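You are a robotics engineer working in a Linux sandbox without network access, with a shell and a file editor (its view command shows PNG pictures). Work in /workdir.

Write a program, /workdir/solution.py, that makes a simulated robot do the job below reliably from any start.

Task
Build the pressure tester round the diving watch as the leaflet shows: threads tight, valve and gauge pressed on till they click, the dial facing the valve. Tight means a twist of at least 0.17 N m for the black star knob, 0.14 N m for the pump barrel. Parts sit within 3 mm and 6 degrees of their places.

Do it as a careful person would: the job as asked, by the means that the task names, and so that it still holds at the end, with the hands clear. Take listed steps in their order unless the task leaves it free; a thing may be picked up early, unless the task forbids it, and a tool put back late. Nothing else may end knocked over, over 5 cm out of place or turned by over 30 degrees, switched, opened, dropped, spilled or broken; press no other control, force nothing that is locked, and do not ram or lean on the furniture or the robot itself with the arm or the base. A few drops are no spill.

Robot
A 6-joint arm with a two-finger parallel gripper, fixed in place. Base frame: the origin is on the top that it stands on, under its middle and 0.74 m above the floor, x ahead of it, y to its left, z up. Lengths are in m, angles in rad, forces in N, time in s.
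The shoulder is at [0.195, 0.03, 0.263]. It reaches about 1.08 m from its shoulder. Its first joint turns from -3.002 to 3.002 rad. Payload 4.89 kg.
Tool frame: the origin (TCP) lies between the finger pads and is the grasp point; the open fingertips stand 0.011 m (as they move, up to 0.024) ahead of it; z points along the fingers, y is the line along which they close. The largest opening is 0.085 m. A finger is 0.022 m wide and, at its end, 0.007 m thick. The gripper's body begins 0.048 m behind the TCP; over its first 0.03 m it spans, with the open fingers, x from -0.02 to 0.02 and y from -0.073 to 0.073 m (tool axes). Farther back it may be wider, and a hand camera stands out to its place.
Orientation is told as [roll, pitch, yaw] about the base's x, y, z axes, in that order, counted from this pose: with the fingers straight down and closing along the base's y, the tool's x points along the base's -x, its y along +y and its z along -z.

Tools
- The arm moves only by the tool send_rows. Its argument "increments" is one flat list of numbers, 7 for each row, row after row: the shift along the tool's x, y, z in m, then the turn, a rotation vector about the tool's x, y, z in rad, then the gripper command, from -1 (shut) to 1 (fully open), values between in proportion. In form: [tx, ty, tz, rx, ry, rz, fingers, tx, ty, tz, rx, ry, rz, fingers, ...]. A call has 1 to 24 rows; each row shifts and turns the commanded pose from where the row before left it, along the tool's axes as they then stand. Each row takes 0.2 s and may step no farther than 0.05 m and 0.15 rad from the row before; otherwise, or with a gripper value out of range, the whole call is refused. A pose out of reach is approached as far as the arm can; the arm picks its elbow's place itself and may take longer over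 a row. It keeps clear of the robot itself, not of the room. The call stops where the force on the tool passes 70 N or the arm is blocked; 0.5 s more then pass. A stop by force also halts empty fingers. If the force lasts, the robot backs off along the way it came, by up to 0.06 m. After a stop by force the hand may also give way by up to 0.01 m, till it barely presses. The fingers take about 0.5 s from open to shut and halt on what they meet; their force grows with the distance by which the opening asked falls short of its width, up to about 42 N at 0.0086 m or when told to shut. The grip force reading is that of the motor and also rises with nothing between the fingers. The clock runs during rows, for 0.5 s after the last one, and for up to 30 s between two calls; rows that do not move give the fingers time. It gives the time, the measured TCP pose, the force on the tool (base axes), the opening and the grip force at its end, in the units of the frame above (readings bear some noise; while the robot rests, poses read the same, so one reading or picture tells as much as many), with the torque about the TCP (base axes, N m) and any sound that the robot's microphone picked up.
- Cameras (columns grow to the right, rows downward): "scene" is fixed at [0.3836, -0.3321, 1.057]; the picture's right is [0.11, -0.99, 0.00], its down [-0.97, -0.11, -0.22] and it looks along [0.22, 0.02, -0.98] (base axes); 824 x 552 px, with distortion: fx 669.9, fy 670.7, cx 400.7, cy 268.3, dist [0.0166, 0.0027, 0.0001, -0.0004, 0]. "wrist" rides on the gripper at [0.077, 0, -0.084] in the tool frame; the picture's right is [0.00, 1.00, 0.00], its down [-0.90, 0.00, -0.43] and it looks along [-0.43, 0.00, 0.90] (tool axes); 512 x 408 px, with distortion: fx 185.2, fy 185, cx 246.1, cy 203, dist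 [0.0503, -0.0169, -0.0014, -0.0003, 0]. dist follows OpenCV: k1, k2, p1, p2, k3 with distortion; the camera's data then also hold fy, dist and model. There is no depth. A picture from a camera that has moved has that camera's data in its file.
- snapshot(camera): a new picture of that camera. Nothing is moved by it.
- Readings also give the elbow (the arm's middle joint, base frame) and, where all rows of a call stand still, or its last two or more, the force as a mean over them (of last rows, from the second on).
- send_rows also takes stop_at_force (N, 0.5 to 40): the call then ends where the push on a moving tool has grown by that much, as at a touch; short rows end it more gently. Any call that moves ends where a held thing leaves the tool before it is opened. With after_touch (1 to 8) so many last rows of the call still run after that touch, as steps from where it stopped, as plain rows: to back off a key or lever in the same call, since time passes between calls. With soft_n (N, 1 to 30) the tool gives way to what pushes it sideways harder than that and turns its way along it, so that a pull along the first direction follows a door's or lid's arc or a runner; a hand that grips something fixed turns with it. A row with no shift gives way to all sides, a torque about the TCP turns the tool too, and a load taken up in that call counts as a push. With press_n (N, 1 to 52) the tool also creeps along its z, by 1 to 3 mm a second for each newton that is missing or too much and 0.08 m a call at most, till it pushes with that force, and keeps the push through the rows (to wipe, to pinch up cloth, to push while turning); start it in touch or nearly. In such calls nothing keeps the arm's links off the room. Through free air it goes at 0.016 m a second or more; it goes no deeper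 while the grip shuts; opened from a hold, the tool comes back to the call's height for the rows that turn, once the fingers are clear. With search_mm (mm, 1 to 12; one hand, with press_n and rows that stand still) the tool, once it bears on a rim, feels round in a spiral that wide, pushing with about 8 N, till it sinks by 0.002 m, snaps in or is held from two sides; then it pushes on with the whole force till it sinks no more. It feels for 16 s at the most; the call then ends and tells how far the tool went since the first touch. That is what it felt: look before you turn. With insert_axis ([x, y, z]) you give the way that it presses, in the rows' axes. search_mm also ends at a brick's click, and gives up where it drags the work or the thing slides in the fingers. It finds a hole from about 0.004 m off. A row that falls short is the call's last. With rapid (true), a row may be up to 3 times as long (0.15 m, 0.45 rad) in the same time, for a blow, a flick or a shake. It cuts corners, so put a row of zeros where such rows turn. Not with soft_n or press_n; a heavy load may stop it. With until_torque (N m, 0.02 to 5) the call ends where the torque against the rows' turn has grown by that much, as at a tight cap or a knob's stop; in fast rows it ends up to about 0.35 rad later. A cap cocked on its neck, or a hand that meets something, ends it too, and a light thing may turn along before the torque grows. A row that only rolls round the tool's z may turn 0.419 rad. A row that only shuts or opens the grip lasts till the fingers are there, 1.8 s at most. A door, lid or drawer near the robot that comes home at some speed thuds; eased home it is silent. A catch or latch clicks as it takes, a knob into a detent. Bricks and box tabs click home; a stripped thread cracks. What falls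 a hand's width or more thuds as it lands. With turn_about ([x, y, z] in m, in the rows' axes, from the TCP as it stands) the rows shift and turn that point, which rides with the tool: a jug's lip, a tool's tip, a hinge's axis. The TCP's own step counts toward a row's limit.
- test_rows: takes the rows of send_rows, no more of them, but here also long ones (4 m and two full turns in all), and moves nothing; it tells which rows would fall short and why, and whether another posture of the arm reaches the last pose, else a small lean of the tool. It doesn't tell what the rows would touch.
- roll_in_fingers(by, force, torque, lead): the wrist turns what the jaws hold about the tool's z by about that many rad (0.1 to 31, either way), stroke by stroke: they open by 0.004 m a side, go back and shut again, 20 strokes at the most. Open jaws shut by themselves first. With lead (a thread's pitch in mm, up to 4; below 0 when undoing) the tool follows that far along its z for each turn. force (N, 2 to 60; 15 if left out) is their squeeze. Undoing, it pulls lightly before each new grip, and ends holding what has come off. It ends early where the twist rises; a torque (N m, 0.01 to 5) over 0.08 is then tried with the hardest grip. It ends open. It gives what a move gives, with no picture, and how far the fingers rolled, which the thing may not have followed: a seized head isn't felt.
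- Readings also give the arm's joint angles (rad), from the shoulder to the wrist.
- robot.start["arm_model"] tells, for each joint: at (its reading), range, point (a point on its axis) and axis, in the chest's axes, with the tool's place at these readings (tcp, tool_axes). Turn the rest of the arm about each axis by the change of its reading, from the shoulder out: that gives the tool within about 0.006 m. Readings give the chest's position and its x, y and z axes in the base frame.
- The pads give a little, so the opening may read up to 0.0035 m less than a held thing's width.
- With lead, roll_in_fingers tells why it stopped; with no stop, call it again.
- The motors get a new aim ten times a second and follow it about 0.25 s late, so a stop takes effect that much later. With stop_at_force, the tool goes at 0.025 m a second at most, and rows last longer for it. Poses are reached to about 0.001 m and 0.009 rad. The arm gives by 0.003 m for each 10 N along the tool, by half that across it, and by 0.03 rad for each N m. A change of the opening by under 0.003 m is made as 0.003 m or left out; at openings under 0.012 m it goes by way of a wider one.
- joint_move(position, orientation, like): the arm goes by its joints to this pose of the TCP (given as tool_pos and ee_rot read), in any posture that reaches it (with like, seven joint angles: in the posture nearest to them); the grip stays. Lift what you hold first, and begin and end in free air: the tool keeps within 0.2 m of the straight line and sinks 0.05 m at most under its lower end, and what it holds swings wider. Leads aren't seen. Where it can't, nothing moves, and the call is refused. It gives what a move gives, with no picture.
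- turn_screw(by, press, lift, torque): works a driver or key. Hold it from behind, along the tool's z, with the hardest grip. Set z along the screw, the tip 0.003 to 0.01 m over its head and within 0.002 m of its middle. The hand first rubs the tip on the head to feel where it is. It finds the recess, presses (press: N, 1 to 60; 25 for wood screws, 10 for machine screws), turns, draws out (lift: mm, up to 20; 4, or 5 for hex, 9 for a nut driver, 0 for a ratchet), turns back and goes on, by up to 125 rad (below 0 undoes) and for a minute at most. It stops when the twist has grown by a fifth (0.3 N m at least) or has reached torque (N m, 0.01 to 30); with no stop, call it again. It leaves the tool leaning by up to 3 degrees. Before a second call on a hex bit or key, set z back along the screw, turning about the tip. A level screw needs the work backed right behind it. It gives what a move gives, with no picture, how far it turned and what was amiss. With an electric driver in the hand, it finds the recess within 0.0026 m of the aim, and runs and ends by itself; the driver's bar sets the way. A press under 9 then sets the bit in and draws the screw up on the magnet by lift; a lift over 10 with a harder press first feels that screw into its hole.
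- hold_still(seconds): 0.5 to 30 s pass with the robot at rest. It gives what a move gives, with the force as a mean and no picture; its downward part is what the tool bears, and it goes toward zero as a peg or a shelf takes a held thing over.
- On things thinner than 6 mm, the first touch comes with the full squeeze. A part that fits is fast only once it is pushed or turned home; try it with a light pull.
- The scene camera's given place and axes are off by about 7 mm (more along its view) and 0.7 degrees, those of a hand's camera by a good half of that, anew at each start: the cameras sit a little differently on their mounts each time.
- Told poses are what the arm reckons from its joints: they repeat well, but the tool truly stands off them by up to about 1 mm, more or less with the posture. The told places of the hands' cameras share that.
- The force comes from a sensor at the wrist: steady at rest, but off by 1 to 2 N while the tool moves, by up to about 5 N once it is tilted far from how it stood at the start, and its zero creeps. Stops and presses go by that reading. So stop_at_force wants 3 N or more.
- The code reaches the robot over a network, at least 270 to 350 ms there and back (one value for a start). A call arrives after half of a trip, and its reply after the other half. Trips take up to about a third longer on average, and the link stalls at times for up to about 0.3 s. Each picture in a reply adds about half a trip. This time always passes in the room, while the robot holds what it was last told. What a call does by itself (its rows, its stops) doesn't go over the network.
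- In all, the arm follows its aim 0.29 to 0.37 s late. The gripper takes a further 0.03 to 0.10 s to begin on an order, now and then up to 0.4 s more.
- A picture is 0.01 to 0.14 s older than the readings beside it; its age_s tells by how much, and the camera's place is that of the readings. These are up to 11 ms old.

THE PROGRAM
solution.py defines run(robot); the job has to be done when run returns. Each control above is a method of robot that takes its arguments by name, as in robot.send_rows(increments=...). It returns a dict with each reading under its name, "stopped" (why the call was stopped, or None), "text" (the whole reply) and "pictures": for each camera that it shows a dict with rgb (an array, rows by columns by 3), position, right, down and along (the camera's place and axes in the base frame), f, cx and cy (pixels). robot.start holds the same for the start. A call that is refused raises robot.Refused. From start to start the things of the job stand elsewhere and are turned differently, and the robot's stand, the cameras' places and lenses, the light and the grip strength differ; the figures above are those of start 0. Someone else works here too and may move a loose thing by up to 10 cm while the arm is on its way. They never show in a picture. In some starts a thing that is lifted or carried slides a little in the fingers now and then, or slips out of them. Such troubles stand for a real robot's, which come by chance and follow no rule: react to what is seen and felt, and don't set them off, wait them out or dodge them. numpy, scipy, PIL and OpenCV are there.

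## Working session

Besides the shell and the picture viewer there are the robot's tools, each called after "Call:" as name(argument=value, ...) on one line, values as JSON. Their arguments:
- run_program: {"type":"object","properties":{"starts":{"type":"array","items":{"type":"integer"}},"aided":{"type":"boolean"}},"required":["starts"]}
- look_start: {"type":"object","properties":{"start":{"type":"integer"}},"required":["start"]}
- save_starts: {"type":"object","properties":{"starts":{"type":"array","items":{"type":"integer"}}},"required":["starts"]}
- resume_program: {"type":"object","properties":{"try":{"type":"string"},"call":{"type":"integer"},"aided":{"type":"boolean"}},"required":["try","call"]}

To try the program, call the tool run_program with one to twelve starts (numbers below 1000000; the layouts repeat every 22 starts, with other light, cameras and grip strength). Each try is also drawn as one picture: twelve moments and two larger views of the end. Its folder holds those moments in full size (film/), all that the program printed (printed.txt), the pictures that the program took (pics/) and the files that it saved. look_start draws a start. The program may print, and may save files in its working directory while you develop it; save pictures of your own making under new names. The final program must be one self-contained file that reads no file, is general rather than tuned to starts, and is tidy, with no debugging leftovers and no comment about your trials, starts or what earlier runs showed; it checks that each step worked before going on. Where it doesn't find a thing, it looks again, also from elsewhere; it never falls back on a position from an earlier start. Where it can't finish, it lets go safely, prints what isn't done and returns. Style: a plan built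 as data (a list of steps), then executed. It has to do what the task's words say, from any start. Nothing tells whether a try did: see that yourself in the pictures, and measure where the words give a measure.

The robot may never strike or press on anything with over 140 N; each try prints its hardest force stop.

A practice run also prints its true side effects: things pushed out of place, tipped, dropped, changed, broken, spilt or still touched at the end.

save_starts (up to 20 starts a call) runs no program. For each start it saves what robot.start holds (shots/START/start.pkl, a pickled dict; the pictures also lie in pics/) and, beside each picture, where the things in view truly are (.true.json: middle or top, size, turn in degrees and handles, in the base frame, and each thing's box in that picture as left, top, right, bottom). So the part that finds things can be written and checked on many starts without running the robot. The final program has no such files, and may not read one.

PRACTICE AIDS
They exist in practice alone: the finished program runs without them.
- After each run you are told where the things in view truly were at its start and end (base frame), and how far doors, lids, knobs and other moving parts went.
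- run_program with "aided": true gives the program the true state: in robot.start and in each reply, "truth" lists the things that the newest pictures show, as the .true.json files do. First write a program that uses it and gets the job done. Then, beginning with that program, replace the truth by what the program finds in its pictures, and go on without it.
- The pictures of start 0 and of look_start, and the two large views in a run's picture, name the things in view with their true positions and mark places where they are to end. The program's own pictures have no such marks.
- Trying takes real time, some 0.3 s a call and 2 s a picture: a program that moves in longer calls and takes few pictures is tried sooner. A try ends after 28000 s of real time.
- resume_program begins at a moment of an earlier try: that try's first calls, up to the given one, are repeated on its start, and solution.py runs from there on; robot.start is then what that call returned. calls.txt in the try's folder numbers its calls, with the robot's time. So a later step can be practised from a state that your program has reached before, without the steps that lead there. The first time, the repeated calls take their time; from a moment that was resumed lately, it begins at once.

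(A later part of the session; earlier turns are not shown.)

```bash
cd /workdir; for s in 139 146 149 134 135 142 144 147 148 150; do echo "== $s: $(grep -c 'leant' runs/029_start$s/log.txt) leant; $(grep -E 'SHIFTED' runs/029_start$s/log.txt | grep -E 'board|base|leaflet' | cut -c1-60 | tr '\n' ';')"; done; grep -n -B14 -A10 "70 N" runs/029_start148/log.txt | cut -c1-200
```

```text
== 139: 0 leant; 
== 146: 0 leant;   SHIFTED tester base 8 tilt 0 -> 0 z 0.067;  SHIFTED tester base 10 tilt 0 -> 0 z 0.067;
== 149: 0 leant; 
== 134: 0 leant; 
== 135: 0 leant; 
== 142: 0 leant; 
== 144: 0 leant; 
== 147: 0 leant; 
== 148: 0 leant; 
== 150: 0 leant; 
173-127 send 16  t285 [ 557.5 -221.   183.3] F [-0.2 -0.2  0.6] T [0.0, -0.04, 0.0] o 53.2 0.0  
174-128 send 14  t289 [ 557.4 -221.3   73. ] F [-0.8  0.6  1.1] T [-0.1, -0.13, 0.01] o 53.2 0.1  
175-129 send 2  t291 [ 557.3 -221.    72.1] F [-0.9 -0.2  1. ] T [0.02, -0.13, -0.01] o 53.2 0.2  
176-130 send 2  t292 [ 557.4 -221.3   73. ] F [-0.5  0.2  0.6] T [-0.04, -0.09, 0.0] o 53.2 0.0  
177-131 send 2  t294 [ 557.4 -221.3   72.9] F [-0.1  0.3  0.3] T [-0.05, -0.03, 0.0] o 53.2 0.1  
178-132 send 3 {'stop_at_force': 5} t295 [ 557.8 -221.8   56.5] F [-0.1 -0.1  1.3] T [-0.03, -0.01, 0.0] o 53.2 0.0  
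179-133 send 16 {'stop_at_force': 5} t297 [ 558.3 -221.8   54.8] F [-2.   0.1  1.7] T [-0.06, -0.14, -0.01] o 53.2 0.1 stopped in row 6: the force on the tool chang 
180-> push
181-134 send 3  t299 [ 558.8 -221.7   54.1] F [0.5 1.1 8.6] T [-0.04, -0.32, 0.01] o 54.0 1.3  
182-pushed 14 [ 558.6 -222.7   54.3] [0.6 0.8 8.3] 0
183-> push
184-135 send 1  t300 [ 558.6 -221.9   50.8] F [ 0.6 -0.1  4.7] T [-0.08, -0.18, 0.03] o 53.6 1.1  
185-pushed 14 [ 558.4 -222.9   51. ] [ 0.7 -0.4  4.4] 0
186-> push
187:136 send 2  t301 [ 558.4 -221.6   49.1] F [-0.3  0.4  0.5] T [-0.09, -0.04, -0.01] o 53.2 0.0 stopped in row 2: the force on the tool passe {'stops so far': '1, the hardest at 70 N'}
188-pushed 14 [ 558.2 -222.6   49.3] [-0.2  0.1  0.2] 0
189-> push
190:137 send 3  t303 [ 558.9 -222.4   48.4] F [-2.1  0.6  9.1] T [-0.44, -0.26, -0.03] o 53.2 0.1  {'stops so far': '1, the hardest at 70 N'}
191-pushed 14 [ 558.7 -223.4   48.6] [-2.   0.3  8.8] 0
192-> push
193:138 send 1  t304 [ 558.9 -222.4   48.4] F [-0.9 -1.5 12. ] T [-0.39, -0.2, -0.01] o 53.2 0.0  {'stops so far': '1, the hardest at 70 N'}
194-pushed 14 [ 558.7 -223.4   48.6] [-0.8 -1.8 11.7] 0
195-> push
196:139 send 1  t305 [ 559.5 -223.2   48.2] F [-0.8  1.2 13.6] T [-0.66, -0.21, -0.05] o 53.2 0.0  {'stops so far': '1, the hardest at 70 N'}
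197-pushed 14 [ 559.3 -224.2   48.4] [-0.7  0.9 13.3] 0
198:140 send 9  t308 [ 559.2 -223.9  177.1] F [-0.3  0.5 -0.7] T [-0.09, -0.04, -0.04] o 53.2 0.0  {'stops so far': '1, the hardest at 70 N'}
199-pressed 14 0
200-> inspect
201:141 send 1  t309 [ 559.2 -224.1  177.2] F [-0.3  0.6 -0.7] T [-0.12, -0.02, -0.03] o 53.2 0.0  {'stops so far': '1, the hardest at 70 N'}
202:142 send 1  t311 [ 559.2 -224.1  177.1] F [-0.5  0.5 -0.7] T [-0.1, -0.06, -0.04] o 85.2 0.0  {'stops so far': '1, the hardest at 70 N'}
203:143 send 7  t313 [ 557.1 -262.1  126.3] F [-0.7 -1.   0.2] T [0.1, -0.1, 0.02] o 85.2 0.0  {'stops so far': '1, the hardest at 70 N'}
204-144 snap 37
205:145 send 14  t317 [ 587.7 -203.9  129.6] F [-0.9 -0.4  1.5] T [0.06, -0.15, -0.02] o 85.2 0.0  {'stops so far': '1, the hardest at 70 N'}
206-146 snap 38
207:147 send 16  t322 [ 528.9 -172.6  163. ] F [0.2 1.5 1.3] T [-0.17, 0.05, -0.11] o 85.2 0.1  {'stops so far': '1, the hardest at 70 N'}
208-148 snap 39
209-inspected 0.65 [ 0.3 -0.3] 2.7 err [-1.2 -0.4 -0.8] tilt 2.7 true 0 yaw 91 z 0.025
210-===== 2 set the stand into the boss call 148 t 322.1
211-> insert
212-> locate
213:149 send 7  t325 [539.4 -83.5  93.7] F [-0.4 -0.2  0.9] T [0.01, -0.08, 0.0] o 85.2 0.1  {'stops so far': '1, the hardest at 70 N'}
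214-150 snap 40
215:151 send 18  t331 [527.4 -84.1  93.6] F [-0.3 -0.5 -0.1] T [0.05, -0.06, 0.01] o 85.2 0.1  {'stops so far': '1, the hardest at 70 N'}
216-152 snap 41
217:153 send 24  t337 [537.6 -77.6  86.4] F [-0.9 -0.6 -0.1] T [0.09, -0.13, -0.03] o 85.2 0.0  {'stops so far': '1, the hardest at 70 N'}
218:154 send 10  t340 [544.3 -74.   94.2] F [-1.5 -1.3 -0.6] T [0.15, -0.17, -0.07] o 85.2 0.0  {'stops so far': '1, the hardest at 70 N'}
219-155 snap 42
220-located stand 0.81 [532.9 -74.9  27.5] err [-1.1 -0.9 -0.5] tilt 0.3 true 0
221-TAKE lean 7 hold 0 at [ 1.8  0.  49.1] cost 0.02 open 52.2 52.2 tilts [7, 8] to [ 556.8 -222.1   24.5] tilt 0
222:156 send 1  t344 [544.3 -73.9  94.2] F [-1.1 -1.5 -0.7] T [0.18, -0.11, -0.08] o 52.4 0.1  {'stops so far': '1, the hardest at 70 N'}
223:157 send 24  t349 [540.2 -69.4 103.2] F [0.1 0.  0. ] T [0.0, 0.01, -0.05] o 52.4 0.0  {'stops so far': '1, the hardest at 70 N'}
224:158 send 7  t352 [538.8 -68.3 106.7] F [0.2 0.4 0.9] T [-0.06, 0.01, -0.03] o 52.4 0.1  {'stops so far': '1, the hardest at 70 N'}
225-159 snap 43
226-> reach_for
227:160 send 4  t354 [535.5 -71.2  77.1] F [-0.3 -0.5  0.4] T [0.05, -0.04, -0.02] o 52.4 0.0  {'stops so far': '1, the hardest at 70 N'}
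228:161 send 2  t356 [536.4 -70.4  77. ] F [-0.7  0.   0.7] T [-0.01, -0.11, 0.01] o 52.4 0.0  {'stops so far': '1, the hardest at 70 N'}
229:162 send 2  t357 [535.7 -70.9  76.9] F [-0.6 -0.6  0.4] T [0.05, -0.09, -0.02] o 52.4 0.1  {'stops so far': '1, the hardest at 70 N'}
230:163 send 3 {'stop_at_force': 5} t359 [534.  -72.9  60.8] F [-0.2 -0.2  0.4] T [0.02, -0.03, -0.03] o 52.4 0.0  {'stops so far': '1, the hardest at 70 N'}
231:164 send 4 {'stop_at_force': 3} t360 [534.9 -72.4  57.6] F [-0.3  0.3  0.4] T [-0.05, -0.06, 0.01] o 52.4 0.1  {'stops so far': '1, the hardest at 70 N'}
232-reached 0.83 [-0.7 -0.4 -0.4] [-0.1 -0.1  0. ]
233:165 send 1  t363 [535.  -72.4  57.7] F [-1.8  0.5  3.3] T [-0.08, -0.14, 0.01] o 35.6 50.1  {'stops so far': '1, the hardest at 70 N'}
234:166 send 3 {'stop_at_force': 8} t364 [534.8 -72.2  69.3] F [-0.7 -0.4 -0.7] T [0.01, -0.09, -0.03] o 35.6 50.8  {'stops so far': '1, the hardest at 70 N'}
235:167 send 4  t366 [535.1 -72.7 107.6] F [-1.3 -0.2 -0.3] T [0.0, -0.18, -0.02] o 35.6 50.1  {'stops so far': '1, the hardest at 70 N'}
236-> look
237-168 snap 44
238-in hand [ 0.9 -0.1  0.2] [0.  0.1 0. ] [0.57 0.71] err [-1.1 -0.7 -0.1] tilt 0.2 true 1
239:169 send 18  t371 [ 557.6 -219.1  183.2] F [-0.5  0.5  1.1] T [-0.07, -0.11, 0.01] o 35.6 50.0  {'stops so far': '1, the hardest at 70 N'}
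240-> look
241-170 snap 45
242-in hand [ 0.9 -0.1  0.2] [0.  0.1 0. ] [0.72 0.72] err [-0.5 -1.1  0.3] tilt 0.3 true 0
243-> sight
244-host seen 0.71 [0.  0.  0.3] [-0.   0.3  0. ] [ 556.5 -222.5] -45.3
245:171 send 1  t373 [ 558.8 -219.2  183.2] F [-0.7  0.1  1.3] T [-0.01, -0.12, 0.01] o 35.6 50.1  {'stops so far': '1, the hardest at 70 N'}
246:172 send 13 {'stop_at_force': 10} t378 [ 559.1 -220.9   86.5] F [ 0.5 -0.6  0.8] T [0.08, 0.06, -0.04] o 35.6 49.8  {'stops so far': '1, the hardest at 70 N'}
247-> look
248-173 snap 46
249-in hand [ 0.9 -0.1  0.2] [0.  0.1 0. ] [0.53 0.53] err [-1.1 -0.4  0.6] tilt 0.2 true 1
250-> sight
251-host seen 0.67 [ 0.   0.  -0.5] [-0.3  0.2  0. ] [ 556.4 -222.6] -45.4
252:174 send 1  t380 [ 558.8 -219.8   86.4] F [-0.5  0.2  0.2] T [-0.05, -0.11, 0.0] o 35.6 50.4  {'stops so far': '1, the hardest at 70 N'}
253:175 send 1 {'stop_at_force': 10} t381 [ 558.9 -218.6   83.3] F [-0.7 -0.3  1. ] T [0.06, -0.11, -0.03] o 35.6 49.6  {'stops so far': '1, the hardest at 70 N'}
254:176 send 2  t383 [ 558.7 -220.    84.3] F [-0.9 -0.1  0.7] T [0.01, -0.13, -0.02] o 35.6 50.0  {'stops so far': '1, the hardest at 70 N'}
255:177 send 2  t384 [ 559.5 -219.8   84.4] F [-0.9 -0.5  0.5] T [0.06, -0.14, 0.0] o 35.6 50.5  {'stops so far': '1, the hardest at 70 N'}
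256:178 send 2  t385 [ 558.6 -220.2   83.4] F [-0.6  0.1  0.3] T [-0.02, -0.07, -0.02] o 35.6 50.2  {'stops so far': '1, the hardest at 70 N'}
257:179 send 14 {'stop_at_force': 5} t389 [ 559.5 -219.2   73.7] F [ 0.  -0.6  1.5] T [-0.06, -0.12, 0.0] o 35.6 49.8 stopped in row 14: the force on the tool chan {'stops so far': '1, the hardest at 
258-inserted 0.8 [ 0.6 -0.7  1.2]
259-> lower
260:180 send 6 {'stop_at_force': 8} t391 [ 559.5 -219.3   73.7] F [-0.5 -0.2  1.5] T [-0.01, -0.11, -0.01] o 35.6 50.0 stopped in row 5: the force on the tool chang {'stops so far': '1, the hardest at
261-lowered 8 0.8
262-> let_go
263:181 send 3  t393 [ 559.3 -219.3   81.2] F [-1.  -0.2 -0.3] T [0.0, -0.15, -0.02] o 52.4 0.1  {'stops so far': '1, the hardest at 70 N'}
264:182 send 7  t395 [ 559.9 -217.7  181.7] F [-0.1  0.   0. ] T [-0.04, 0.0, -0.06] o 52.4 0.0  {'stops so far': '1, the hardest at 70 N'}
265-> inspect
266:183 send 1  t396 [ 559.9 -217.7  181.6] F [ 0.2 -0.1 -0.3] T [-0.02, 0.05, -0.06] o 52.4 0.1  {'stops so far': '1, the hardest at 70 N'}
267:184 send 1  t398 [ 559.9 -217.7  181.6] F [ 0.4 -0.3 -0.1] T [0.0, 0.08, -0.06] o 85.2 0.1  {'stops so far': '1, the hardest at 70 N'}
268:185 send 6  t400 [ 574.  -191.6  116. ] F [-0.2  1.   1.6] T [-0.07, -0.06, 0.0] o 85.2 0.0  {'stops so far': '1, the hardest at 70 N'}
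269-186 snap 47
270:187 send 22  t406 [ 557.1 -165.5  183.2] F [-0.3  1.3  0.6] T [-0.17, -0.07, -0.04] o 85.2 0.1  {'stops so far': '1, the hardest at 70 N'}
271-188 snap 48
272:189 send 14  t410 [ 612.1 -221.4  182.1] F [-1.1 -0.8 -0.1] T [0.11, -0.13, -0.04] o 85.2 0.0  {'stops so far': '1, the hardest at 70 N'}
273-190 snap 49
274-inspected 0.7 [ 0.3 -1. ] 0.4 err [-0.9  0.1 -1.4] tilt 0.4 true 0 yaw 101 z 0.044
275-===== 3 lay the watch on the stand call 190 t 410.5
276-> insert
277-> locate
278:191 send 13  t415 [390.8  64.3  71.6] F [-1.1 -0.4  0.6] T [0.04, -0.16, 0.0] o 85.2 0.1  {'stops so far': '1, the hardest at 70 N'}
279-192 snap 50
280:193 send 24  t422 [403.4  85.   71. ] F [-1.1 -1.1 -0.3] T [0.12, -0.15, -0.02] o 85.2 0.1  {'stops so far': '1, the hardest at 70 N'}
281:194 send 2  t423 [403.4  85.1  71. ] F [ 0.1 -0.3 -0.5] T [0.03, -0.01, -0.03] o 85.2 0.0  {'stops so far': '1, the hardest at 70 N'}
282-195 snap 51
283:196 send 14  t427 [406.1  70.5  71.8] F [-0.8 -0.5  0.3] T [0.05, -0.1, -0.04] o 85.2 0.1  {'stops so far': '1, the hardest at 70 N'}
284-197 snap 52
285-located watch 0.74 [397.   77.7   6.6] err [-1.  -0.3 -0.4] tilt 2.2 true 0
286-TAKE lean -7 hold 0 at [-0.  -0.3 26.6] cost 1.56 open 47.0 56.0 tilts [6, 8] to [ 556.9 -222.2   60.3] tilt 0
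287:198 send 1  t431 [406.   70.6  71.8] F [-0.7 -0.6 -0.1] T [0.08, -0.07, -0.05] o 47.2 0.1  {'stops so far': '1, the hardest at 70 N'}
288:199 send 10  t434 [397.   73.1  76. ] F [ 0.  -0.2  0.1] T [0.01, -0.04, 0.0] o 47.2 0.1  {'stops so far': '1, the hardest at 70 N'}
289-200 snap 53
290-> reach_for
291:201 send 4  t436 [396.   76.7  47.1] F [-1.3  0.1  0.1] T [-0.03, -0.22, 0.01] o 47.2 0.0  {'stops so far': '1, the hardest at 70 N'}
292:202 send 2  t438 [396.4  75.7  46.2] F [-0.7 -0.5  0.2] T [0.07, -0.12, 0.0] o 47.2 0.0  {'stops so far': '1, the hardest at 70 N'}
293:203 send 2  t439 [396.   76.4  46.9] F [ 0.  -0.4  0.2] T [0.05, 0.01, 0.01] o 47.2 0.0  {'stops so far': '1, the hardest at 70 N'}
294:204 send 2  t440 [396.4  76.3  46.8] F [-0.7  0.4  0.1] T [-0.07, -0.1, -0.01] o 47.2 0.0  {'stops so far': '1, the hardest at 70 N'}
295:205 send 3 {'stop_at_force': 5} t442 [396.9  77.7  28.9] F [-1.1 -0.3  1. ] T [0.01, -0.17, 0.0] o 47.2 0.1  {'stops so far': '1, the hardest at 70 N'}
296:206 send 3 {'stop_at_force': 3} t444 [397.2  77.6  27.3] F [-1.  -0.7  1.4] T [0.04, -0.16, -0.02] o 47.2 0.0  {'stops so far': '1, the hardest at 70 N'}
297-reached 0.66 [ 0.4 -0.5 -0.6] [ 0.   0.4 -0.1]
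298:207 send 1  t445 [397.2  77.6  27.3] F [-0.1 -0.4  1.1] T [0.04, -0.09, 0.0] o 41.2 45.3  {'stops so far': '1, the hardest at 70 N'}
299:208 send 4 {'stop_at_force': 8} t447 [396.7  77.8  39.2] F [-0.2  0.4 -0.4] T [-0.08, -0.02, 0.0] o 41.2 44.8  {'stops so far': '1, the hardest at 70 N'}
300:209 send 4  t449 [396.8  77.8  77.9] F [-0.6 -0.3 -0.6] T [0.02, -0.1, -0.04] o 41.2 45.3  {'stops so far': '1, the hardest at 70 N'}
301-> look
302-210 snap 54
303-in hand [0.1 0.  0.1] [-0.  0.  0.] [0.6  0.62] err [-0.8 -1.8  0.5] tilt 2.8 true 0
304:211 send 24  t455 [489.6 -34.3 156.2] F [-0.7  1.   0. ] T [-0.17, -0.11, 0.0] o 41.2 45.2  {'stops so far': '1, the hardest at 70 N'}
305:212 send 24  t461 [ 550.2 -186.9  207.1] F [-0.9  0.5  0.6] T [-0.07, -0.14, 0.0] o 41.2 44.7  {'stops so far': '1, the hardest at 70 N'}
306:213 send 9  t464 [ 556.8 -222.1  179.3] F [-0.6 -0.2  0. ] T [0.03, -0.09, -0.01] o 41.2 44.9  {'stops so far': '1, the hardest at 70 N'}
307-> look
308-214 snap 55
309-in hand [0.  0.  0.1] [-0.  0.  0.] [0.59 0.63] err [-0.1 -0.   0.6] tilt 0.2 true 3
310-> sight
311-host seen 0.76 [ 0.   0.  -0.9] [-0.2  0.2  0. ] [ 556.8 -222.7] -45.6
312:215 send 1  t466 [ 556.8 -222.   179.4] F [-1.1  0.1  0.5] T [-0.03, -0.17, 0.0] o 41.2 45.1  {'stops so far': '1, the hardest at 70 N'}
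313:216 send 11 {'stop_at_force': 10} t470 [ 557.2 -222.3   93.3] F [-0.4  0.2  0.3] T [-0.05, -0.08, 0.0] o 41.2 44.6  {'stops so far': '1, the hardest at 70 N'}
314-> look
315-217 snap 56
316-in hand [0.1 0.  0.1] [-0. -0.  0.] [0.27 0.29] err [0.  0.3 0.3] tilt 0.2 true 3
317-> sight
318-host seen 0.55 [ 0.   0.  -0.9] [-0.1  0.3  0. ] [ 556.7 -222.3] -45.5
319:218 send 1  t472 [ 556.6 -221.4   93.2] F [-0.1 -0.2  0.1] T [0.04, -0.04, -0.02] o 41.2 45.2  {'stops so far': '1, the hardest at 70 N'}
320:219 send 1 {'stop_at_force': 10} t473 [ 556.7 -221.4   90.8] F [-0.3 -0.3  0.4] T [0.05, -0.07, 0.01] o 41.2 45.1  {'stops so far': '1, the hardest at 70 N'}
321:220 send 2  t475 [ 557.6 -222.2   90.6] F [-0.5  0.3 -0.3] T [-0.03, -0.08, -0.02] o 41.2 45.0  {'stops so far': '1, the hardest at 70 N'}
322:221 send 2  t476 [ 557.5 -222.2   90.4] F [-0.9  0.   0.3] T [0.0, -0.16, -0.02] o 41.2 45.5  {'stops so far': '1, the hardest at 70 N'}
323:222 send 2  t478 [ 555.8 -222.1   91. ] F [-1.2  0.2 -0.1] T [-0.04, -0.16, 0.0] o 41.2 44.7  {'stops so far': '1, the hardest at 70 N'}
324:223 send 9 {'stop_at_force': 5} t480 [ 556.6 -221.7   87.6] F [-0.3  1.   0.9] T [-0.07, -0.12, 0.02] o 41.2 45.3 stopped in row 8: the force on the tool chang {'stops so far': '1, the hardest at 
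325-inserted 1.7 [0.9 0.8 1. ]
326-> let_go
327:224 send 4  t482 [ 556.5 -221.7   95. ] F [-0.5  0.2 -0.3] T [-0.03, -0.08, 0.0] o 56.0 0.0  {'stops so far': '1, the hardest at 70 N'}
328:225 send 6  t484 [ 556.4 -222.   185.7] F [-0.6  0.5 -0.9] T [-0.09, -0.08, -0.01] o 56.0 0.1  {'stops so far': '1, the hardest at 70 N'}
329-> inspect
330:226 send 1  t485 [ 556.5 -222.1  185.7] F [-0.5  0.4 -0.6] T [-0.08, -0.06, -0.01] o 56.0 0.0  {'stops so far': '1, the hardest at 70 N'}
331:227 send 1  t487 [ 556.4 -222.1  185.7] F [-0.9  0.9  0. ] T [-0.14, -0.13, 0.01] o 85.2 0.1  {'stops so far': '1, the hardest at 70 N'}
332:228 send 5  t489 [ 553.  -224.6  176.5] F [-0.7  0.7  0.5] T [-0.12, -0.12, 0.02] o 85.2 0.1  {'stops so far': '1, the hardest at 70 N'}
< truncated lines 175-1238 >
... o 32.4 0.1  {'stops so far': '1, the hardest at 70 N'}
1397:990 send 9  t2007 [ 625.8 -290.   132. ] F [-0.3  0.6 -0.2] T [-0.12, -0.05, -0.04] o 32.4 0.0  {'stops so far': '1, the hardest at 70 N'}
1398:991 send 2  t2009 [ 624.9 -290.6  131. ] F [ 0.4  0.2 -0.2] T [-0.04, 0.04, -0.02] o 32.4 0.0  {'stops so far': '1, the hardest at 70 N'}
1399:992 send 2  t2010 [ 625.  -291.   131.2] F [ 0.9 -3.1  1.5] T [-0.03, -0.03, -0.03] o 26.0 45.0  {'stops so far': '1, the hardest at 70 N'}
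1400:993 send 9 {'until_torque': 0.1} t2014 [ 625.3 -291.1  130.5] F [ 2.3 -2.5 -0.3] T [-0.27, -0.11, 0.0] o 26.0 44.6  {'stops so far': '1, the hardest at 70 N'}
1401-> leave
1402:994 send 1  t2015 [ 625.3 -291.1  130.4] F [-0.3  0.6  0. ] T [-0.08, -0.04, -0.02] o 32.4 0.1  {'stops so far': '1, the hardest at 70 N'}
1403-995 snap 188
1404-> sight
1405-host seen 0.43 [0. 0. 1.] [ 0.2  0.1 -0. ] [ 556.4 -221.3] -45.7
1406:996 send 3  t2018 [ 624.3 -290.9  170.2] F [-0.4  0.1 -0.3] T [-0.02, -0.07, -0.05] o 32.4 0.1  {'stops so far': '1, the hardest at 70 N'}
1407-TURNS  [3.2] 1 [5.8] 3 [3.6] 2 err [-1.1  0.5 -0.4] tilt 0.0 true 0
1408-===== 24 tighten the pump barrel call 996 t 2017.6
1409:997 send 1  t2019 [ 624.4 -291.   170.1] F [-0.3  0.1 -0.8] T [-0.02, -0.05, -0.05] o 32.4 0.1  {'stops so far': '1, the hardest at 70 N'}
1410:998 send 24  t2025 [ 625.1 -290.4  173.9] F [-0.6  0.2  0.1] T [-0.03, -0.1, -0.04] o 32.4 0.0  {'stops so far': '1, the hardest at 70 N'}
1411:999 send 4  t2026 [ 625.5 -290.6  170. ] F [-1.   0.6 -0.3] T [-0.08, -0.14, -0.04] o 32.4 0.0  {'stops so far': '1, the hardest at 70 N'}
1412:1000 send 3  t2028 [ 625.5 -290.5  149.5] F [-0.8  0.5  0.1] T [-0.06, -0.12, -0.03] o 32.4 0.0  {'stops so far': '1, the hardest at 70 N'}
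1413-1001 snap 189
1414-> sight
1415-host seen 0.45 [0.  0.  0.5] [-0.  0.  0.] [ 556.4 -221.8] -45.7
1416:1002 send 3 {'stop_at_force': 5} t2030 [ 624.6 -291.   129.7] F [-0.8  0.9  0.4] T [-0.13, -0.13, -0.02] o 32.4 0.0  {'stops so far': '1, the hardest at 70 N'}
1417:1003 send 2  t2032 [ 625.3 -291.8  129.5] F [-1.1  1.1  0.3] T [-0.17, -0.18, -0.03] o 32.4 0.0  {'stops so far': '1, the hardest at 70 N'}
1418:1004 send 5  t2034 [ 625.4 -291.6  129.6] F [-0.7  0.5  0.4] T [-0.1, -0.08, -0.05] o 32.4 0.0  {'stops so far': '1, the hardest at 70 N'}
1419:1005 send 2  t2036 [ 625.2 -291.5  129.7] F [-1.1  0.5  0.5] T [-0.08, 0.01, -0.04] o 26.0 45.5  {'stops so far': '1, the hardest at 70 N'}
1420:1006 send 1  t2037 [ 625.2 -291.5  129.7] F [-1.5 -0.1  2.6] T [0.05, -0.07, -0.02] o 26.0 45.8  {'stops so far': '1, the hardest at 70 N'}
1421:1007 send 1  t2038 [ 625.2 -291.5  129.7] F [-1.5  0.   2.3] T [0.04, -0.07, -0.02] o 26.0 46.0  {'stops so far': '1, the hardest at 70 N'}
1422:1008 send 23 {'until_torque': 0.1} t2044 [ 625.  -291.3  129.4] F [-0.7  0.3  0.3] T [-0.09, -0.06, -0.03] o 26.0 45.4  {'stops so far': '1, the hardest at 70 N'}
1423:1009 send 23 {'until_torque': 0.1} t2050 [ 624.9 -291.   128.9] F [-3.3  2.8  0.9] T [-0.01, -0.12, -0.01] o 26.0 45.3  {'stops so far': '1, the hardest at 70 N'}
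1424:1010 send 23 {'until_torque': 0.1} t2056 [ 625.2 -290.8  128.7] F [-3.3  3.6  1. ] T [-0.15, -0.15, 0.01] o 26.0 45.5  {'stops so far': '1, the hardest at 70 N'}
1425:1011 send 1  t2057 [ 625.2 -290.8  128.7] F [-3.   3.2  0.6] T [-0.13, -0.11, 0.02] o 26.0 45.3  {'stops so far': '1, the hardest at 70 N'}
1426:1012 send 1  t2058 [ 625.2 -290.8  128.6] F [-2.7  3.1  1.4] T [-0.1, -0.08, 0.01] o 26.0 45.8  {'stops so far': '1, the hardest at 70 N'}
1427:1013 send 1  t2059 [ 625.2 -290.8  128.6] F [-2.5  2.7  1.1] T [-0.02, -0.09, 0.0] o 26.0 45.2  {'stops so far': '1, the hardest at 70 N'}
1428:1014 send 1  t2060 [ 625.3 -290.8  128.6] F [-2.5  2.9  0.9] T [-0.06, -0.06, -0.02] o 26.0 44.5  {'stops so far': '1, the hardest at 70 N'}
1429:1015 send 1  t2062 [ 625.3 -290.8  128.6] F [-2.9  2.9  0.5] T [-0.06, -0.09, 0.0] o 26.0 45.1  {'stops so far': '1, the hardest at 70 N'}
1430:1016 send 1  t2063 [ 625.3 -290.8  128.6] F [-1.9  3.4  0.2] T [-0.15, 0.06, 0.0] o 26.0 45.4  {'stops so far': '1, the hardest at 70 N'}
1431:1017 send 1  t2064 [ 625.3 -290.8  128.6] F [-3.   3.1  0.4] T [-0.07, -0.12, -0.01] o 26.0 45.2  {'stops so far': '1, the hardest at 70 N'}
1432:1018 send 23 {'until_torque': 0.1} t2069 [ 625.6 -290.9  128.7] F [-0.8 -0.4 -0.3] T [0.02, -0.12, 0.0] o 26.0 45.0  {'stops so far': '1, the hardest at 70 N'}
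1433:1019 send 23 {'until_torque': 0.1} t2076 [ 625.6 -291.2  128.5] F [-0.1 -0.3  0.1] T [-0.03, -0.07, -0.01] o 26.0 44.8  {'stops so far': '1, the hardest at 70 N'}
1434:1020 send 4 {'until_torque': 0.1} t2079 [ 625.6 -291.2  128.4] F [ 0.5 -0.5 -3.2] T [-0.03, -0.05, -0.01] o 26.0 44.9  {'stops so far': '1, the hardest at 70 N'}
1435:1021 send 2  t2082 [ 625.7 -291.3  128.5] F [-0.7  0.5 -0.4] T [-0.08, -0.05, -0.04] o 32.4 0.0  {'stops so far': '1, the hardest at 70 N'}
1436:1022 send 13  t2086 [ 625.7 -291.2  128.3] F [-0.7  0.4  0.1] T [-0.07, -0.09, -0.03] o 32.4 0.1  {'stops so far': '1, the hardest at 70 N'}
1437:1023 send 2  t2087 [ 625.2 -291.2  128.2] F [-0.2  0.2  0.6] T [-0.08, -0.01, -0.03] o 26.0 46.2  {'stops so far': '1, the hardest at 70 N'}
1438:1024 send 23 {'until_torque': 0.1} t2094 [ 625.1 -291.2  127.9] F [-0.8  0.1 -0.6] T [-0.01, -0.08, -0.1] o 26.0 46.4 stopped in row 23: the torque grew by the amo {'stops so far': '1, the hardes
1439:1025 send 1  t2095 [ 625.1 -291.2  127.9] F [-0.7  0.4 -0.4] T [-0.1, -0.07, 0.1] o 26.0 46.4  {'stops so far': '1, the hardest at 70 N'}
1440:1026 send 1  t2096 [ 625.1 -291.2  127.9] F [ 0.2  0.  -1. ] T [0.0, 0.04, 0.07] o 26.0 46.7  {'stops so far': '1, the hardest at 70 N'}
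1441:1027 send 1  t2097 [ 625.1 -291.2  127.9] F [-0.4  0.  -0.6] T [0.01, -0.04, 0.1] o 26.0 46.7  {'stops so far': '1, the hardest at 70 N'}
1442:1028 send 1  t2099 [ 625.1 -291.2  127.9] F [ 0.   0.2 -0.3] T [-0.05, 0.01, 0.1] o 26.0 46.0  {'stops so far': '1, the hardest at 70 N'}
1443:1029 send 1  t2100 [ 625.1 -291.2  127.9] F [-0.9  0.1 -0.4] T [-0.05, -0.11, 0.12] o 26.0 46.2  {'stops so far': '1, the hardest at 70 N'}
1444:1030 send 1  t2101 [ 625.1 -291.2  127.8] F [-1.   0.1 -0.4] T [-0.03, -0.13, 0.16] o 26.0 46.5  {'stops so far': '1, the hardest at 70 N'}
1445:1031 send 1  t2102 [ 625.1 -291.2  127.8] F [-1.  0.  0.] T [-0.01, -0.14, 0.18] o 26.0 46.2  {'stops so far': '1, the hardest at 70 N'}
1446:1032 send 1  t2103 [ 625.1 -291.2  127.8] F [-0.3  0.5  0.1] T [-0.1, -0.01, 0.18] o 26.0 46.2  {'stops so far': '1, the hardest at 70 N'}
1447-> leave
1448:1033 send 1  t2105 [ 625.1 -291.2  127.8] F [ 0.2  0.2 -0.2] T [-0.04, 0.01, -0.02] o 32.4 0.1  {'stops so far': '1, the hardest at 70 N'}
1449-1034 snap 190
1450-> sight
1451-host seen 0.44 [0.  0.  0.4] [-0.1 -0.  -0. ] [ 556.6 -222.1] -45.7
1452:1035 send 5  t2107 [ 624.9 -290.9  188.3] F [-0.3 -0.1 -1.6] T [0.0, -0.05, -0.04] o 32.4 0.1  {'stops so far': '1, the hardest at 70 N'}
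1453-TURNS  3 3 [0.9] 2 [0.9] 4 [0.9] 6 7 6 5 3 5 5 4 [0.9] 5 [0.9] 4 [0.1] 4 [0.9!] -7 13 10 13 13 15 19 21 21 err [-1.  -0.4  0.4] tilt 0.0 true 0
1454-===== 25 check that the pump barrel is down call 1035 t 2107.4
1455-> inspect
1456:1036 send 1  t2109 [ 625.  -290.9  187.9] F [-0.1 -0.1 -1.4] T [0.0, -0.04, -0.04] o 32.4 0.0  {'stops so far': '1, the hardest at 70 N'}
1457:1037 send 1  t2110 [ 625.  -290.9  187.9] F [-0.3 -0.1 -1.6] T [0.0, -0.06, -0.03] o 85.2 0.0  {'stops so far': '1, the hardest at 70 N'}
1458:1038 send 5  t2112 [ 634.2 -291.3  150.8] F [-0.9 -0.7  0.2] T [0.08, -0.12, -0.02] o 85.2 0.1  {'stops so far': '1, the hardest at 70 N'}
1459-1039 snap 191
1460:1040 send 19  t2118 [ 635.1 -308.   149.9] F [-1.1 -0.9 -1.1] T [0.16, -0.1, -0.08] o 85.2 0.0  {'stops so far': '1, the hardest at 70 N'}
1461-1041 snap 192
1462:1042 send 24  t2124 [ 647.5 -285.3  175.6] F [-1.7 -0.4 -1.4] T [0.05, -0.19, -0.04] o 85.2 0.0  {'stops so far': '1, the hardest at 70 N'}
1463:1043 send 15  t2128 [ 641.  -282.6  149.5] F [-0.8  0.4  0.3] T [-0.04, -0.11, 0.01] o 85.2 0.0  {'stops so far': '1, the hardest at 70 N'}
1464-1044 snap 193
1465-inspected 0.5 [ 0.  -0.1] 0.3 err [-1.  -0.1  0.3] tilt 0.3 true 0 yaw -177 z 0.071
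1466-===== 26 slide the plunger into the barrel call 1044 t 2127.9
1467-> insert
1468-> locate
1469:1045 send 7  t2131 [ 834.9 -251.7  126.9] F [-0.7  0.1 -0.5] T [-0.03, -0.09, -0.04] o 85.2 0.1  {'stops so far': '1, the hardest at 70 N'}
1470-1046 snap 194
1471:1047 send 18  t2137 [ 828.9 -239.2  126.7] F [0.4 0.9 0.2] T [-0.15, 0.08, -0.11] o 85.2 0.0  {'stops so far': '1, the hardest at 70 N'}
1472-1048 snap 195
1473:1049 send 14  t2141 [ 834.9 -260.8  126.3] F [-0.5  0.2 -1.1] T [0.01, -0.12, -0.04] o 85.2 0.0  {'stops so far': '1, the hardest at 70 N'}
1474-1050 snap 196
1475-located plunger 0.67 [ 842.4 -247.9   52.8] err [-0.6  0.1 -0.2] tilt 0.1 true 0
1476-TAKE lean 0 hold 0 at [ 0.   0.  98.8] cost 0.00 open 43.8 43.8 tilts [0, 0] to [ 625.  -292.    53.6] tilt 0
1477:1051 send 1  t2144 [ 834.9 -260.8  126.2] F [-0.1  0.  -1. ] T [0.01, -0.06, -0.01] o 44.5 0.1  {'stops so far': '1, the hardest at 70 N'}
1478:1052 send 7  t2147 [ 842.6 -247.3  156.5] F [-0.9  0.2 -0.5] T [-0.01, -0.14, -0.04] o 44.5 0.1  {'stops so far': '1, the hardest at 70 N'}
1479-1053 snap 197
1480-> reach_for
1481:1054 send 4  t2150 [ 842.6 -247.2  126.6] F [-0.6 -0.1  0.8] T [0.02, -0.08, -0.02] o 44.5 0.1  {'stops so far': '1, the hardest at 70 N'}
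1482:1055 send 2  t2151 [ 842.6 -247.2  126.6] F [-0.7 -0.1  0.8] T [0.03, -0.09, -0.03] o 44.5 0.1  {'stops so far': '1, the hardest at 70 N'}
1483:1056 send 2  t2152 [ 842.8 -246.7  126.2] F [0.  0.3 0.2] T [-0.04, 0.0, -0.03] o 44.5 0.0  {'stops so far': '1, the hardest at 70 N'}
1484:1057 send 2  t2154 [ 843.  -246.4  125.9] F [-0.7  0.4  0.5] T [-0.05, -0.12, -0.03] o 44.5 0.0  {'stops so far': '1, the hardest at 70 N'}
1485:1058 send 3 {'stop_at_force': 5} t2155 [ 843.2 -246.5  109.6] F [-0.7  0.1 -0.3] T [-0.01, -0.08, 0.0] o 44.5 0.1  {'stops so far': '1, the hardest at 70 N'}
1486:1059 send 4 {'stop_at_force': 3} t2157 [ 842.6 -246.7  106.6] F [-0.5  0.1 -0.5] T [-0.01, -0.06, -0.04] o 44.5 0.0  {'stops so far': '1, the hardest at 70 N'}
1487-reached 0.77 [ 0.   0.2 -0.1] [ 0.2 -0.3 -0. ]
1488:1060 send 1  t2159 [ 842.6 -246.6  106.8] F [-0.6 -0.1  0. ] T [0.0, -0.07, -0.03] o 27.9 49.7  {'stops so far': '1, the hardest at 70 N'}
1489:1061 send 3 {'stop_at_force': 8} t2161 [ 842.6 -246.6  118.5] F [-0.2  0.2 -1.1] T [-0.02, -0.01, -0.04] o 27.9 49.8  {'stops so far': '1, the hardest at 70 N'}
1490:1062 send 4  t2163 [ 842.5 -246.4  156.8] F [-0.3 -0.2 -0.5] T [0.02, -0.05, -0.05] o 27.9 50.1  {'stops so far': '1, the hardest at 70 N'}
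1491-> look
1492-1063 snap 198
1493-in hand [0.  0.  0.1] [-0.1  0.  -0. ] [0.56 0.57] err [-0.4 -0.7  0.3] tilt 0.2 true 0
1494:1064 send 18  t2168 [ 625.5 -291.7  246. ] F [ 0.4 -0.3 -0.5] T [0.05, 0.08, -0.05] o 27.9 49.9  {'stops so far': '1, the hardest at 70 N'}
1495-> look
1496-1065 snap 199
1497-in hand [0.1 0.  0.1] [-0.1  0.  -0. ] [0.72 0.73] err [-0.5 -0.3  0.3] tilt 0.7 true 1
1498-> sight
1499-host seen 0.59 [0.  0.1 0.2] [-0.2  0.  -0. ] [ 555.2 -223.1] -44.9
1500:1066 send 1  t2170 [ 625.5 -291.7  246. ] F [ 0.7  0.5 -0.8] T [-0.05, 0.1, -0.05] o 27.9 50.3  {'stops so far': '1, the hardest at 70 N'}
1501:1067 send 4 {'stop_at_force': 10} t2172 [ 624.8 -291.   221. ] F [-0.5  0.6 -0.3] T [-0.1, -0.07, -0.05] o 27.9 49.4  {'stops so far': '1, the hardest at 70 N'}
1502-> look
1503-1068 snap 200
1504-in hand [0.1 0.  0.1] [-0.2  0.   0. ] [0.71 0.73] err [-0.7 -1.   0.4] tilt 0.3 true 0
1505-> sight
1506-host seen 0.56 [-0.   0.1  0.2] [-0.2  0.  -0. ] [ 555.4 -223.2] -44.9
1507:1069 send 1  t2174 [ 625.3 -291.7  221. ] F [-0.6  0.1 -0.9] T [-0.05, -0.08, -0.04] o 27.9 50.8  {'stops so far': '1, the hardest at 70 N'}
1508:1070 send 1 {'stop_at_force': 10} t2175 [ 626.3 -290.9  217.7] F [-0.3  0.2  0.2] T [-0.04, -0.05, -0.05] o 27.9 49.7  {'stops so far': '1, the hardest at 70 N'}
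1509:1071 send 2  t2177 [ 625.3 -291.7  218.8] F [ 0.  -0.2 -0.4] T [0.05, 0.01, -0.05] o 27.9 49.8  {'stops so far': '1, the hardest at 70 N'}
1510:1072 send 2  t2178 [ 625.1 -290.9  217.5] F [-0.1  0.1 -0.8] T [0.02, -0.02, -0.02] o 27.9 49.6  {'stops so far': '1, the hardest at 70 N'}
1511:1073 send 2  t2180 [ 625.6 -291.7  218.2] F [-0.4  0.1 -0.1] T [-0.04, -0.06, -0.01] o 27.9 50.1  {'stops so far': '1, the hardest at 70 N'}
1512:1074 send 24 {'stop_at_force': 5} t2185 [ 625.8 -291.2  170.9] F [-1.2  0.3  0.5] T [-0.04, -0.19, -0.02] o 27.9 49.3  {'stops so far': '1, the hardest at 70 N'}
1513:1075 send 14 {'stop_at_force': 5} t2189 [ 625.5 -291.5  146.1] F [-0.4  0.3  1.2] T [-0.02, -0.09, -0.02] o 27.9 50.1 stopped in row 14: the force on the tool chan {'stops so far': '1, the hardes
1514-inserted 0.6 [0.  0.2 1.3]
1515-> lower
1516:1076 send 8 {'stop_at_force': 15} t2192 [ 625.6 -291.5  146.1] F [-0.5  0.3  1.4] T [0.01, -0.06, -0.01] o 27.9 49.9 stopped in row 8: the force on the tool chang {'stops so far': '1, the hardest
1517-lowered 15 0.6
1518-> let_go
1519:1077 send 4  t2194 [ 625.6 -291.6  154.3] F [-1.3 -0.1 -0.5] T [-0.01, -0.19, -0.03] o 44.5 0.1  {'stops so far': '1, the hardest at 70 N'}
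1520:1078 send 3  t2195 [ 625.6 -291.7  183.6] F [-0.2  0.1 -0.3] T [-0.03, -0.01, -0.05] o 44.5 0.0  {'stops so far': '1, the hardest at 70 N'}
1521-> inspect
1522:1079 send 1  t2196 [ 625.5 -291.7  183.6] F [-0.1  0.2 -0.5] T [-0.04, 0.0, -0.06] o 44.5 0.1  {'stops so far': '1, the hardest at 70 N'}
1523:1080 send 1  t2198 [ 625.  -292.   183.7] F [ 0.4  0.4 -0.3] T [-0.08, 0.07, -0.06] o 85.2 0.1  {'stops so far': '1, the hardest at 70 N'}
1524:1081 send 4  t2200 [ 634.7 -291.9  171.7] F [-0.6  0.4  0. ] T [-0.08, -0.1, -0.04] o 85.2 0.1  {'stops so far': '1, the hardest at 70 N'}
1525-1082 snap 201
1526:1083 send 24  t2206 [ 644.  -291.6  169.4] F [-1.5  0.  -0.7] T [0.01, -0.13, -0.01] o 85.2 0.1  {'stops so far': '1, the hardest at 70 N'}
1527:1084 send 2  t2207 [ 644.  -291.6  169.3] F [-0.1 -0.7 -1. ] T [0.11, 0.06, -0.07] o 85.2 0.1  {'stops so far': '1, the hardest at 70 N'}
1528-1085 snap 202
1529:1086 send 24  t2214 [ 629.2 -302.3  165.1] F [-0.8 -0.6 -0.9] T [0.12, -0.09, -0.05] o 85.2 0.1  {'stops so far': '1, the hardest at 70 N'}
1530:1087 send 14  t2218 [ 625.  -310.5  170.1] F [-0.5 -0.1 -1.7] T [0.11, -0.05, 0.0] o 85.2 0.0  {'stops so far': '1, the hardest at 70 N'}
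1531-1088 snap 203
1532-inspected 0.85 [0.7 0.9] 0.4 err [-0.7 -0.8  0.5] tilt 0.3 true 0 yaw -147 z 0.092
1533-===== END 2217.6
1534:1089 send 2  t2220 [ 625.2 -310.5  190.2] F [-1.2 -0.1 -1.5] T [0.08, -0.17, -0.06] o 85.2 0.0  {'stops so far': '1, the hardest at 70 N'}
1535:1090 send 6  t2222 [ 625.7 -310.3  270.2] F [-0.8 -0.6 -1.3] T [0.14, -0.12, -0.04] o 85.2 0.0  {'stops so far': '1, the hardest at 70 N'}
1536-cpu 94.277959968
```

```bash
cd /workdir && awk '/===== 22/{f=1} /===== 23/{f=0} f' runs/029_start147/log.txt | grep -v -E "^[0-9]+ (snap|send)|^> " | cut -c1-200; echo; grep -n -B16 -A3 "is stuck" runs/029_start135/log.txt | cut -c1-200
```

```text
===== 22 press the gauge on, its dial facing the valve call 861 t 1755.0
located gauge 0.63 [ 406.2 -690.8   17.5] err [ 1.2 -0.8 -0.5] tilt 90.7 true 90
TAKE lean -90 hold 0 at [ 0.  17.  43.9] cost 0.83 open 65.8 65.8 tilts [1, 0] to [ 376.8 -270.9   17.5] tilt 90
reached 0.7 [ 0.3 -0.   0.2] [-0.2 -0.3  0. ]
in hand [ 0. -0.  0.] [0. 0. 0.] [0.62 0.62] err [ 0.8 -0.8 -1.1] tilt 90.0 true 90
in hand [ 0. -0.  0.] [0. 0. 0.] [0.6 0.6] err [ 1.3 -0.6 -0.4] tilt 90.1 true 90
located gauge 0.71 [ 394.  -300.8   17.6] err [ 1.  -0.8 -0.4] tilt 91.0 true 90
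TAKE lean -45 hold 0 at [ 0.  16.3 51.7] cost 0.81 open 65.8 65.8 tilts [46, 45] to [ 240.  -450.3  140.4] tilt 0
reached 0.77 [ 0.6 -0.   0.3] [ 0.1 -0.  -0.3]
in hand [-0.2 -0.  -0.1] [-0.  0.  0.] [0.76 0.81] err [ 0.4 -0.6  0.1] tilt 90.8 true 90
in hand [-0.1  0.  -0.1] [-0. -0.  0.] [0.38 0.38] err [ 0.1 -0.2 -0.5] tilt 0.3 true 1
host seen 0.43 [ 0.  -0.2 -0.3] [0.2 0.1 0. ] [ 240.7 -449.8] -89.9
in hand [-0.1  0.  -0.1] [ 0. -0. -0.] [0.4  0.38] err [ 0.5 -0.6 -0.4] tilt 1.0 true 0
host seen 0.4 [ 0.3 -0.4 -0.5] [ 0.2  0.1 -0. ] [ 241.  -449.5] -89.9
lowered 5 1.6
inserted 1.6 [ 0.8 -0.3  2. ]
pushed 12 [ 253.6 -450.3  190. ] [ 2.3 -0.4  6.5] 1
pushed 20 [ 253.6 -450.3  188.9] [ 4.7  1.6 14. ] 1
pushed 28 [ 253.7 -450.2  188.5] [ 3.   1.4 20.6] 1
pushed 36 [ 255.7 -450.1  187.2] [ 9.4  3.1 25.7] 2
in hand [0. 0. 0.] [-0. -0.  0.] [0.36 0.39] err [ 0.  -1.1 -0.7] tilt 1.5 true 1
on nipple -1.5
inspected 0.52 [1.1 0.7] 4.4 err [-0.5 -0.1  1.5] tilt 4.4 true 0 yaw 1 z 0.171
pushed 40 [ 240.  -451.9  229.8] [-1.2  8.  29.8] 2
pushed 40 [ 239.8 -451.9  229.7] [-1.   4.9 36.3] 2
pressed 40 2
inspected 0.6 [0.5 0. ] 3.7 err [-0.7 -1.7  0.8] tilt 3.4 true 0 yaw 1 z 0.171
pushed 52 [ 240.4 -449.2  229.6] [-0.8  9.8 38.9] 2
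pushed 52 [ 240.3 -449.   229.6] [ 0.   7.7 47.8] 2
pressed 52 2
inspected 0.6 [0.9 0.1] 7.3 err [-0.6 -2.2  0.8] tilt 6.9 true 0 yaw 1 z 0.171
PRINT press the gauge on, its dial facing the valve: the pressure gauge does not sit right
inspected 0.53 [0.3 0.5] 0.5 err [-0.3 -1.   1.3] tilt 0.4 true 0 yaw 1 z 0.171

222-158 send 8  t336 [ 298.3 -234.3   77. ] F [0.  0.2 0. ] T [-0.06, -0.02, -0.03] o 47.1 0.0  
223-159 snap 47
224-> reach_for
225-160 send 4  t338 [ 304.3 -230.5   48.4] F [0.1 0.3 0.3] T [-0.05, 0.0, -0.01] o 47.1 0.0  
226-161 send 2  t339 [ 304.4 -230.2   48.5] F [0.1 0.5 0.1] T [-0.08, -0.01, -0.02] o 47.1 0.1  
227-162 send 2  t340 [ 305.3 -229.2   48.6] F [0.3 0.1 0.1] T [-0.02, 0.03, -0.02] o 47.1 0.1  
228-163 send 2  t342 [ 304.3 -230.1   47.6] F [0.3 0.1 0.6] T [-0.03, 0.04, -0.02] o 47.1 0.0  
229-164 send 3 {'stop_at_force': 5} t343 [ 308.2 -228.2   32.2] F [ 0.  -0.2  0.3] T [0.01, 0.01, 0.01] o 47.1 0.1  
230-165 send 4 {'stop_at_force': 3} t345 [ 308.2 -227.5   29. ] F [0.  0.2 0.1] T [-0.04, -0.02, -0.03] o 47.1 0.1  
231-reached 0.59 [ 0.2  0.3 -0.2] [ 0.1  0.3 -0.2]
232-166 send 1  t347 [ 308.6 -227.6   29.4] F [ 0.3 -0.5  0.5] T [0.02, 0.04, 0.0] o 37.5 27.9  
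233-167 send 4 {'stop_at_force': 8} t348 [ 308.6 -227.6   29.4] F [ 0.6  0.2 -0.5] T [-0.03, 0.05, -0.01] o 37.5 27.8 stopped in row 1: the force on the tool chang 
234-168 send 1  t349 [ 308.6 -227.5   29.1] F [0.  0.5 0.2] T [-0.04, 0.01, -0.01] o 37.5 27.6  
235-> let_go
236-169 send 4  t351 [ 308.4 -227.6   37.6] F [-0.1  0.  -0.4] T [-0.01, -0.04, -0.02] o 56.1 0.0  
237-170 send 3  t352 [ 308.4 -227.6   66.8] F [ 0.4  0.6 -0.9] T [-0.05, 0.02, -0.05] o 56.1 0.1  
238:PRINT lay the watch on the stand: the diving watch is stuck
239-171 send 2  t354 [ 308.4 -227.1   87. ] F [ 0.1  0.6 -0.5] T [-0.09, -0.02, -0.05] o 56.1 0.1  
240-> inspect
241-172 send 1  t355 [ 308.5 -227.2   86.9] F [ 0.1  0.4 -0.6] T [-0.05, -0.02, -0.05] o 56.1 0.0  
```

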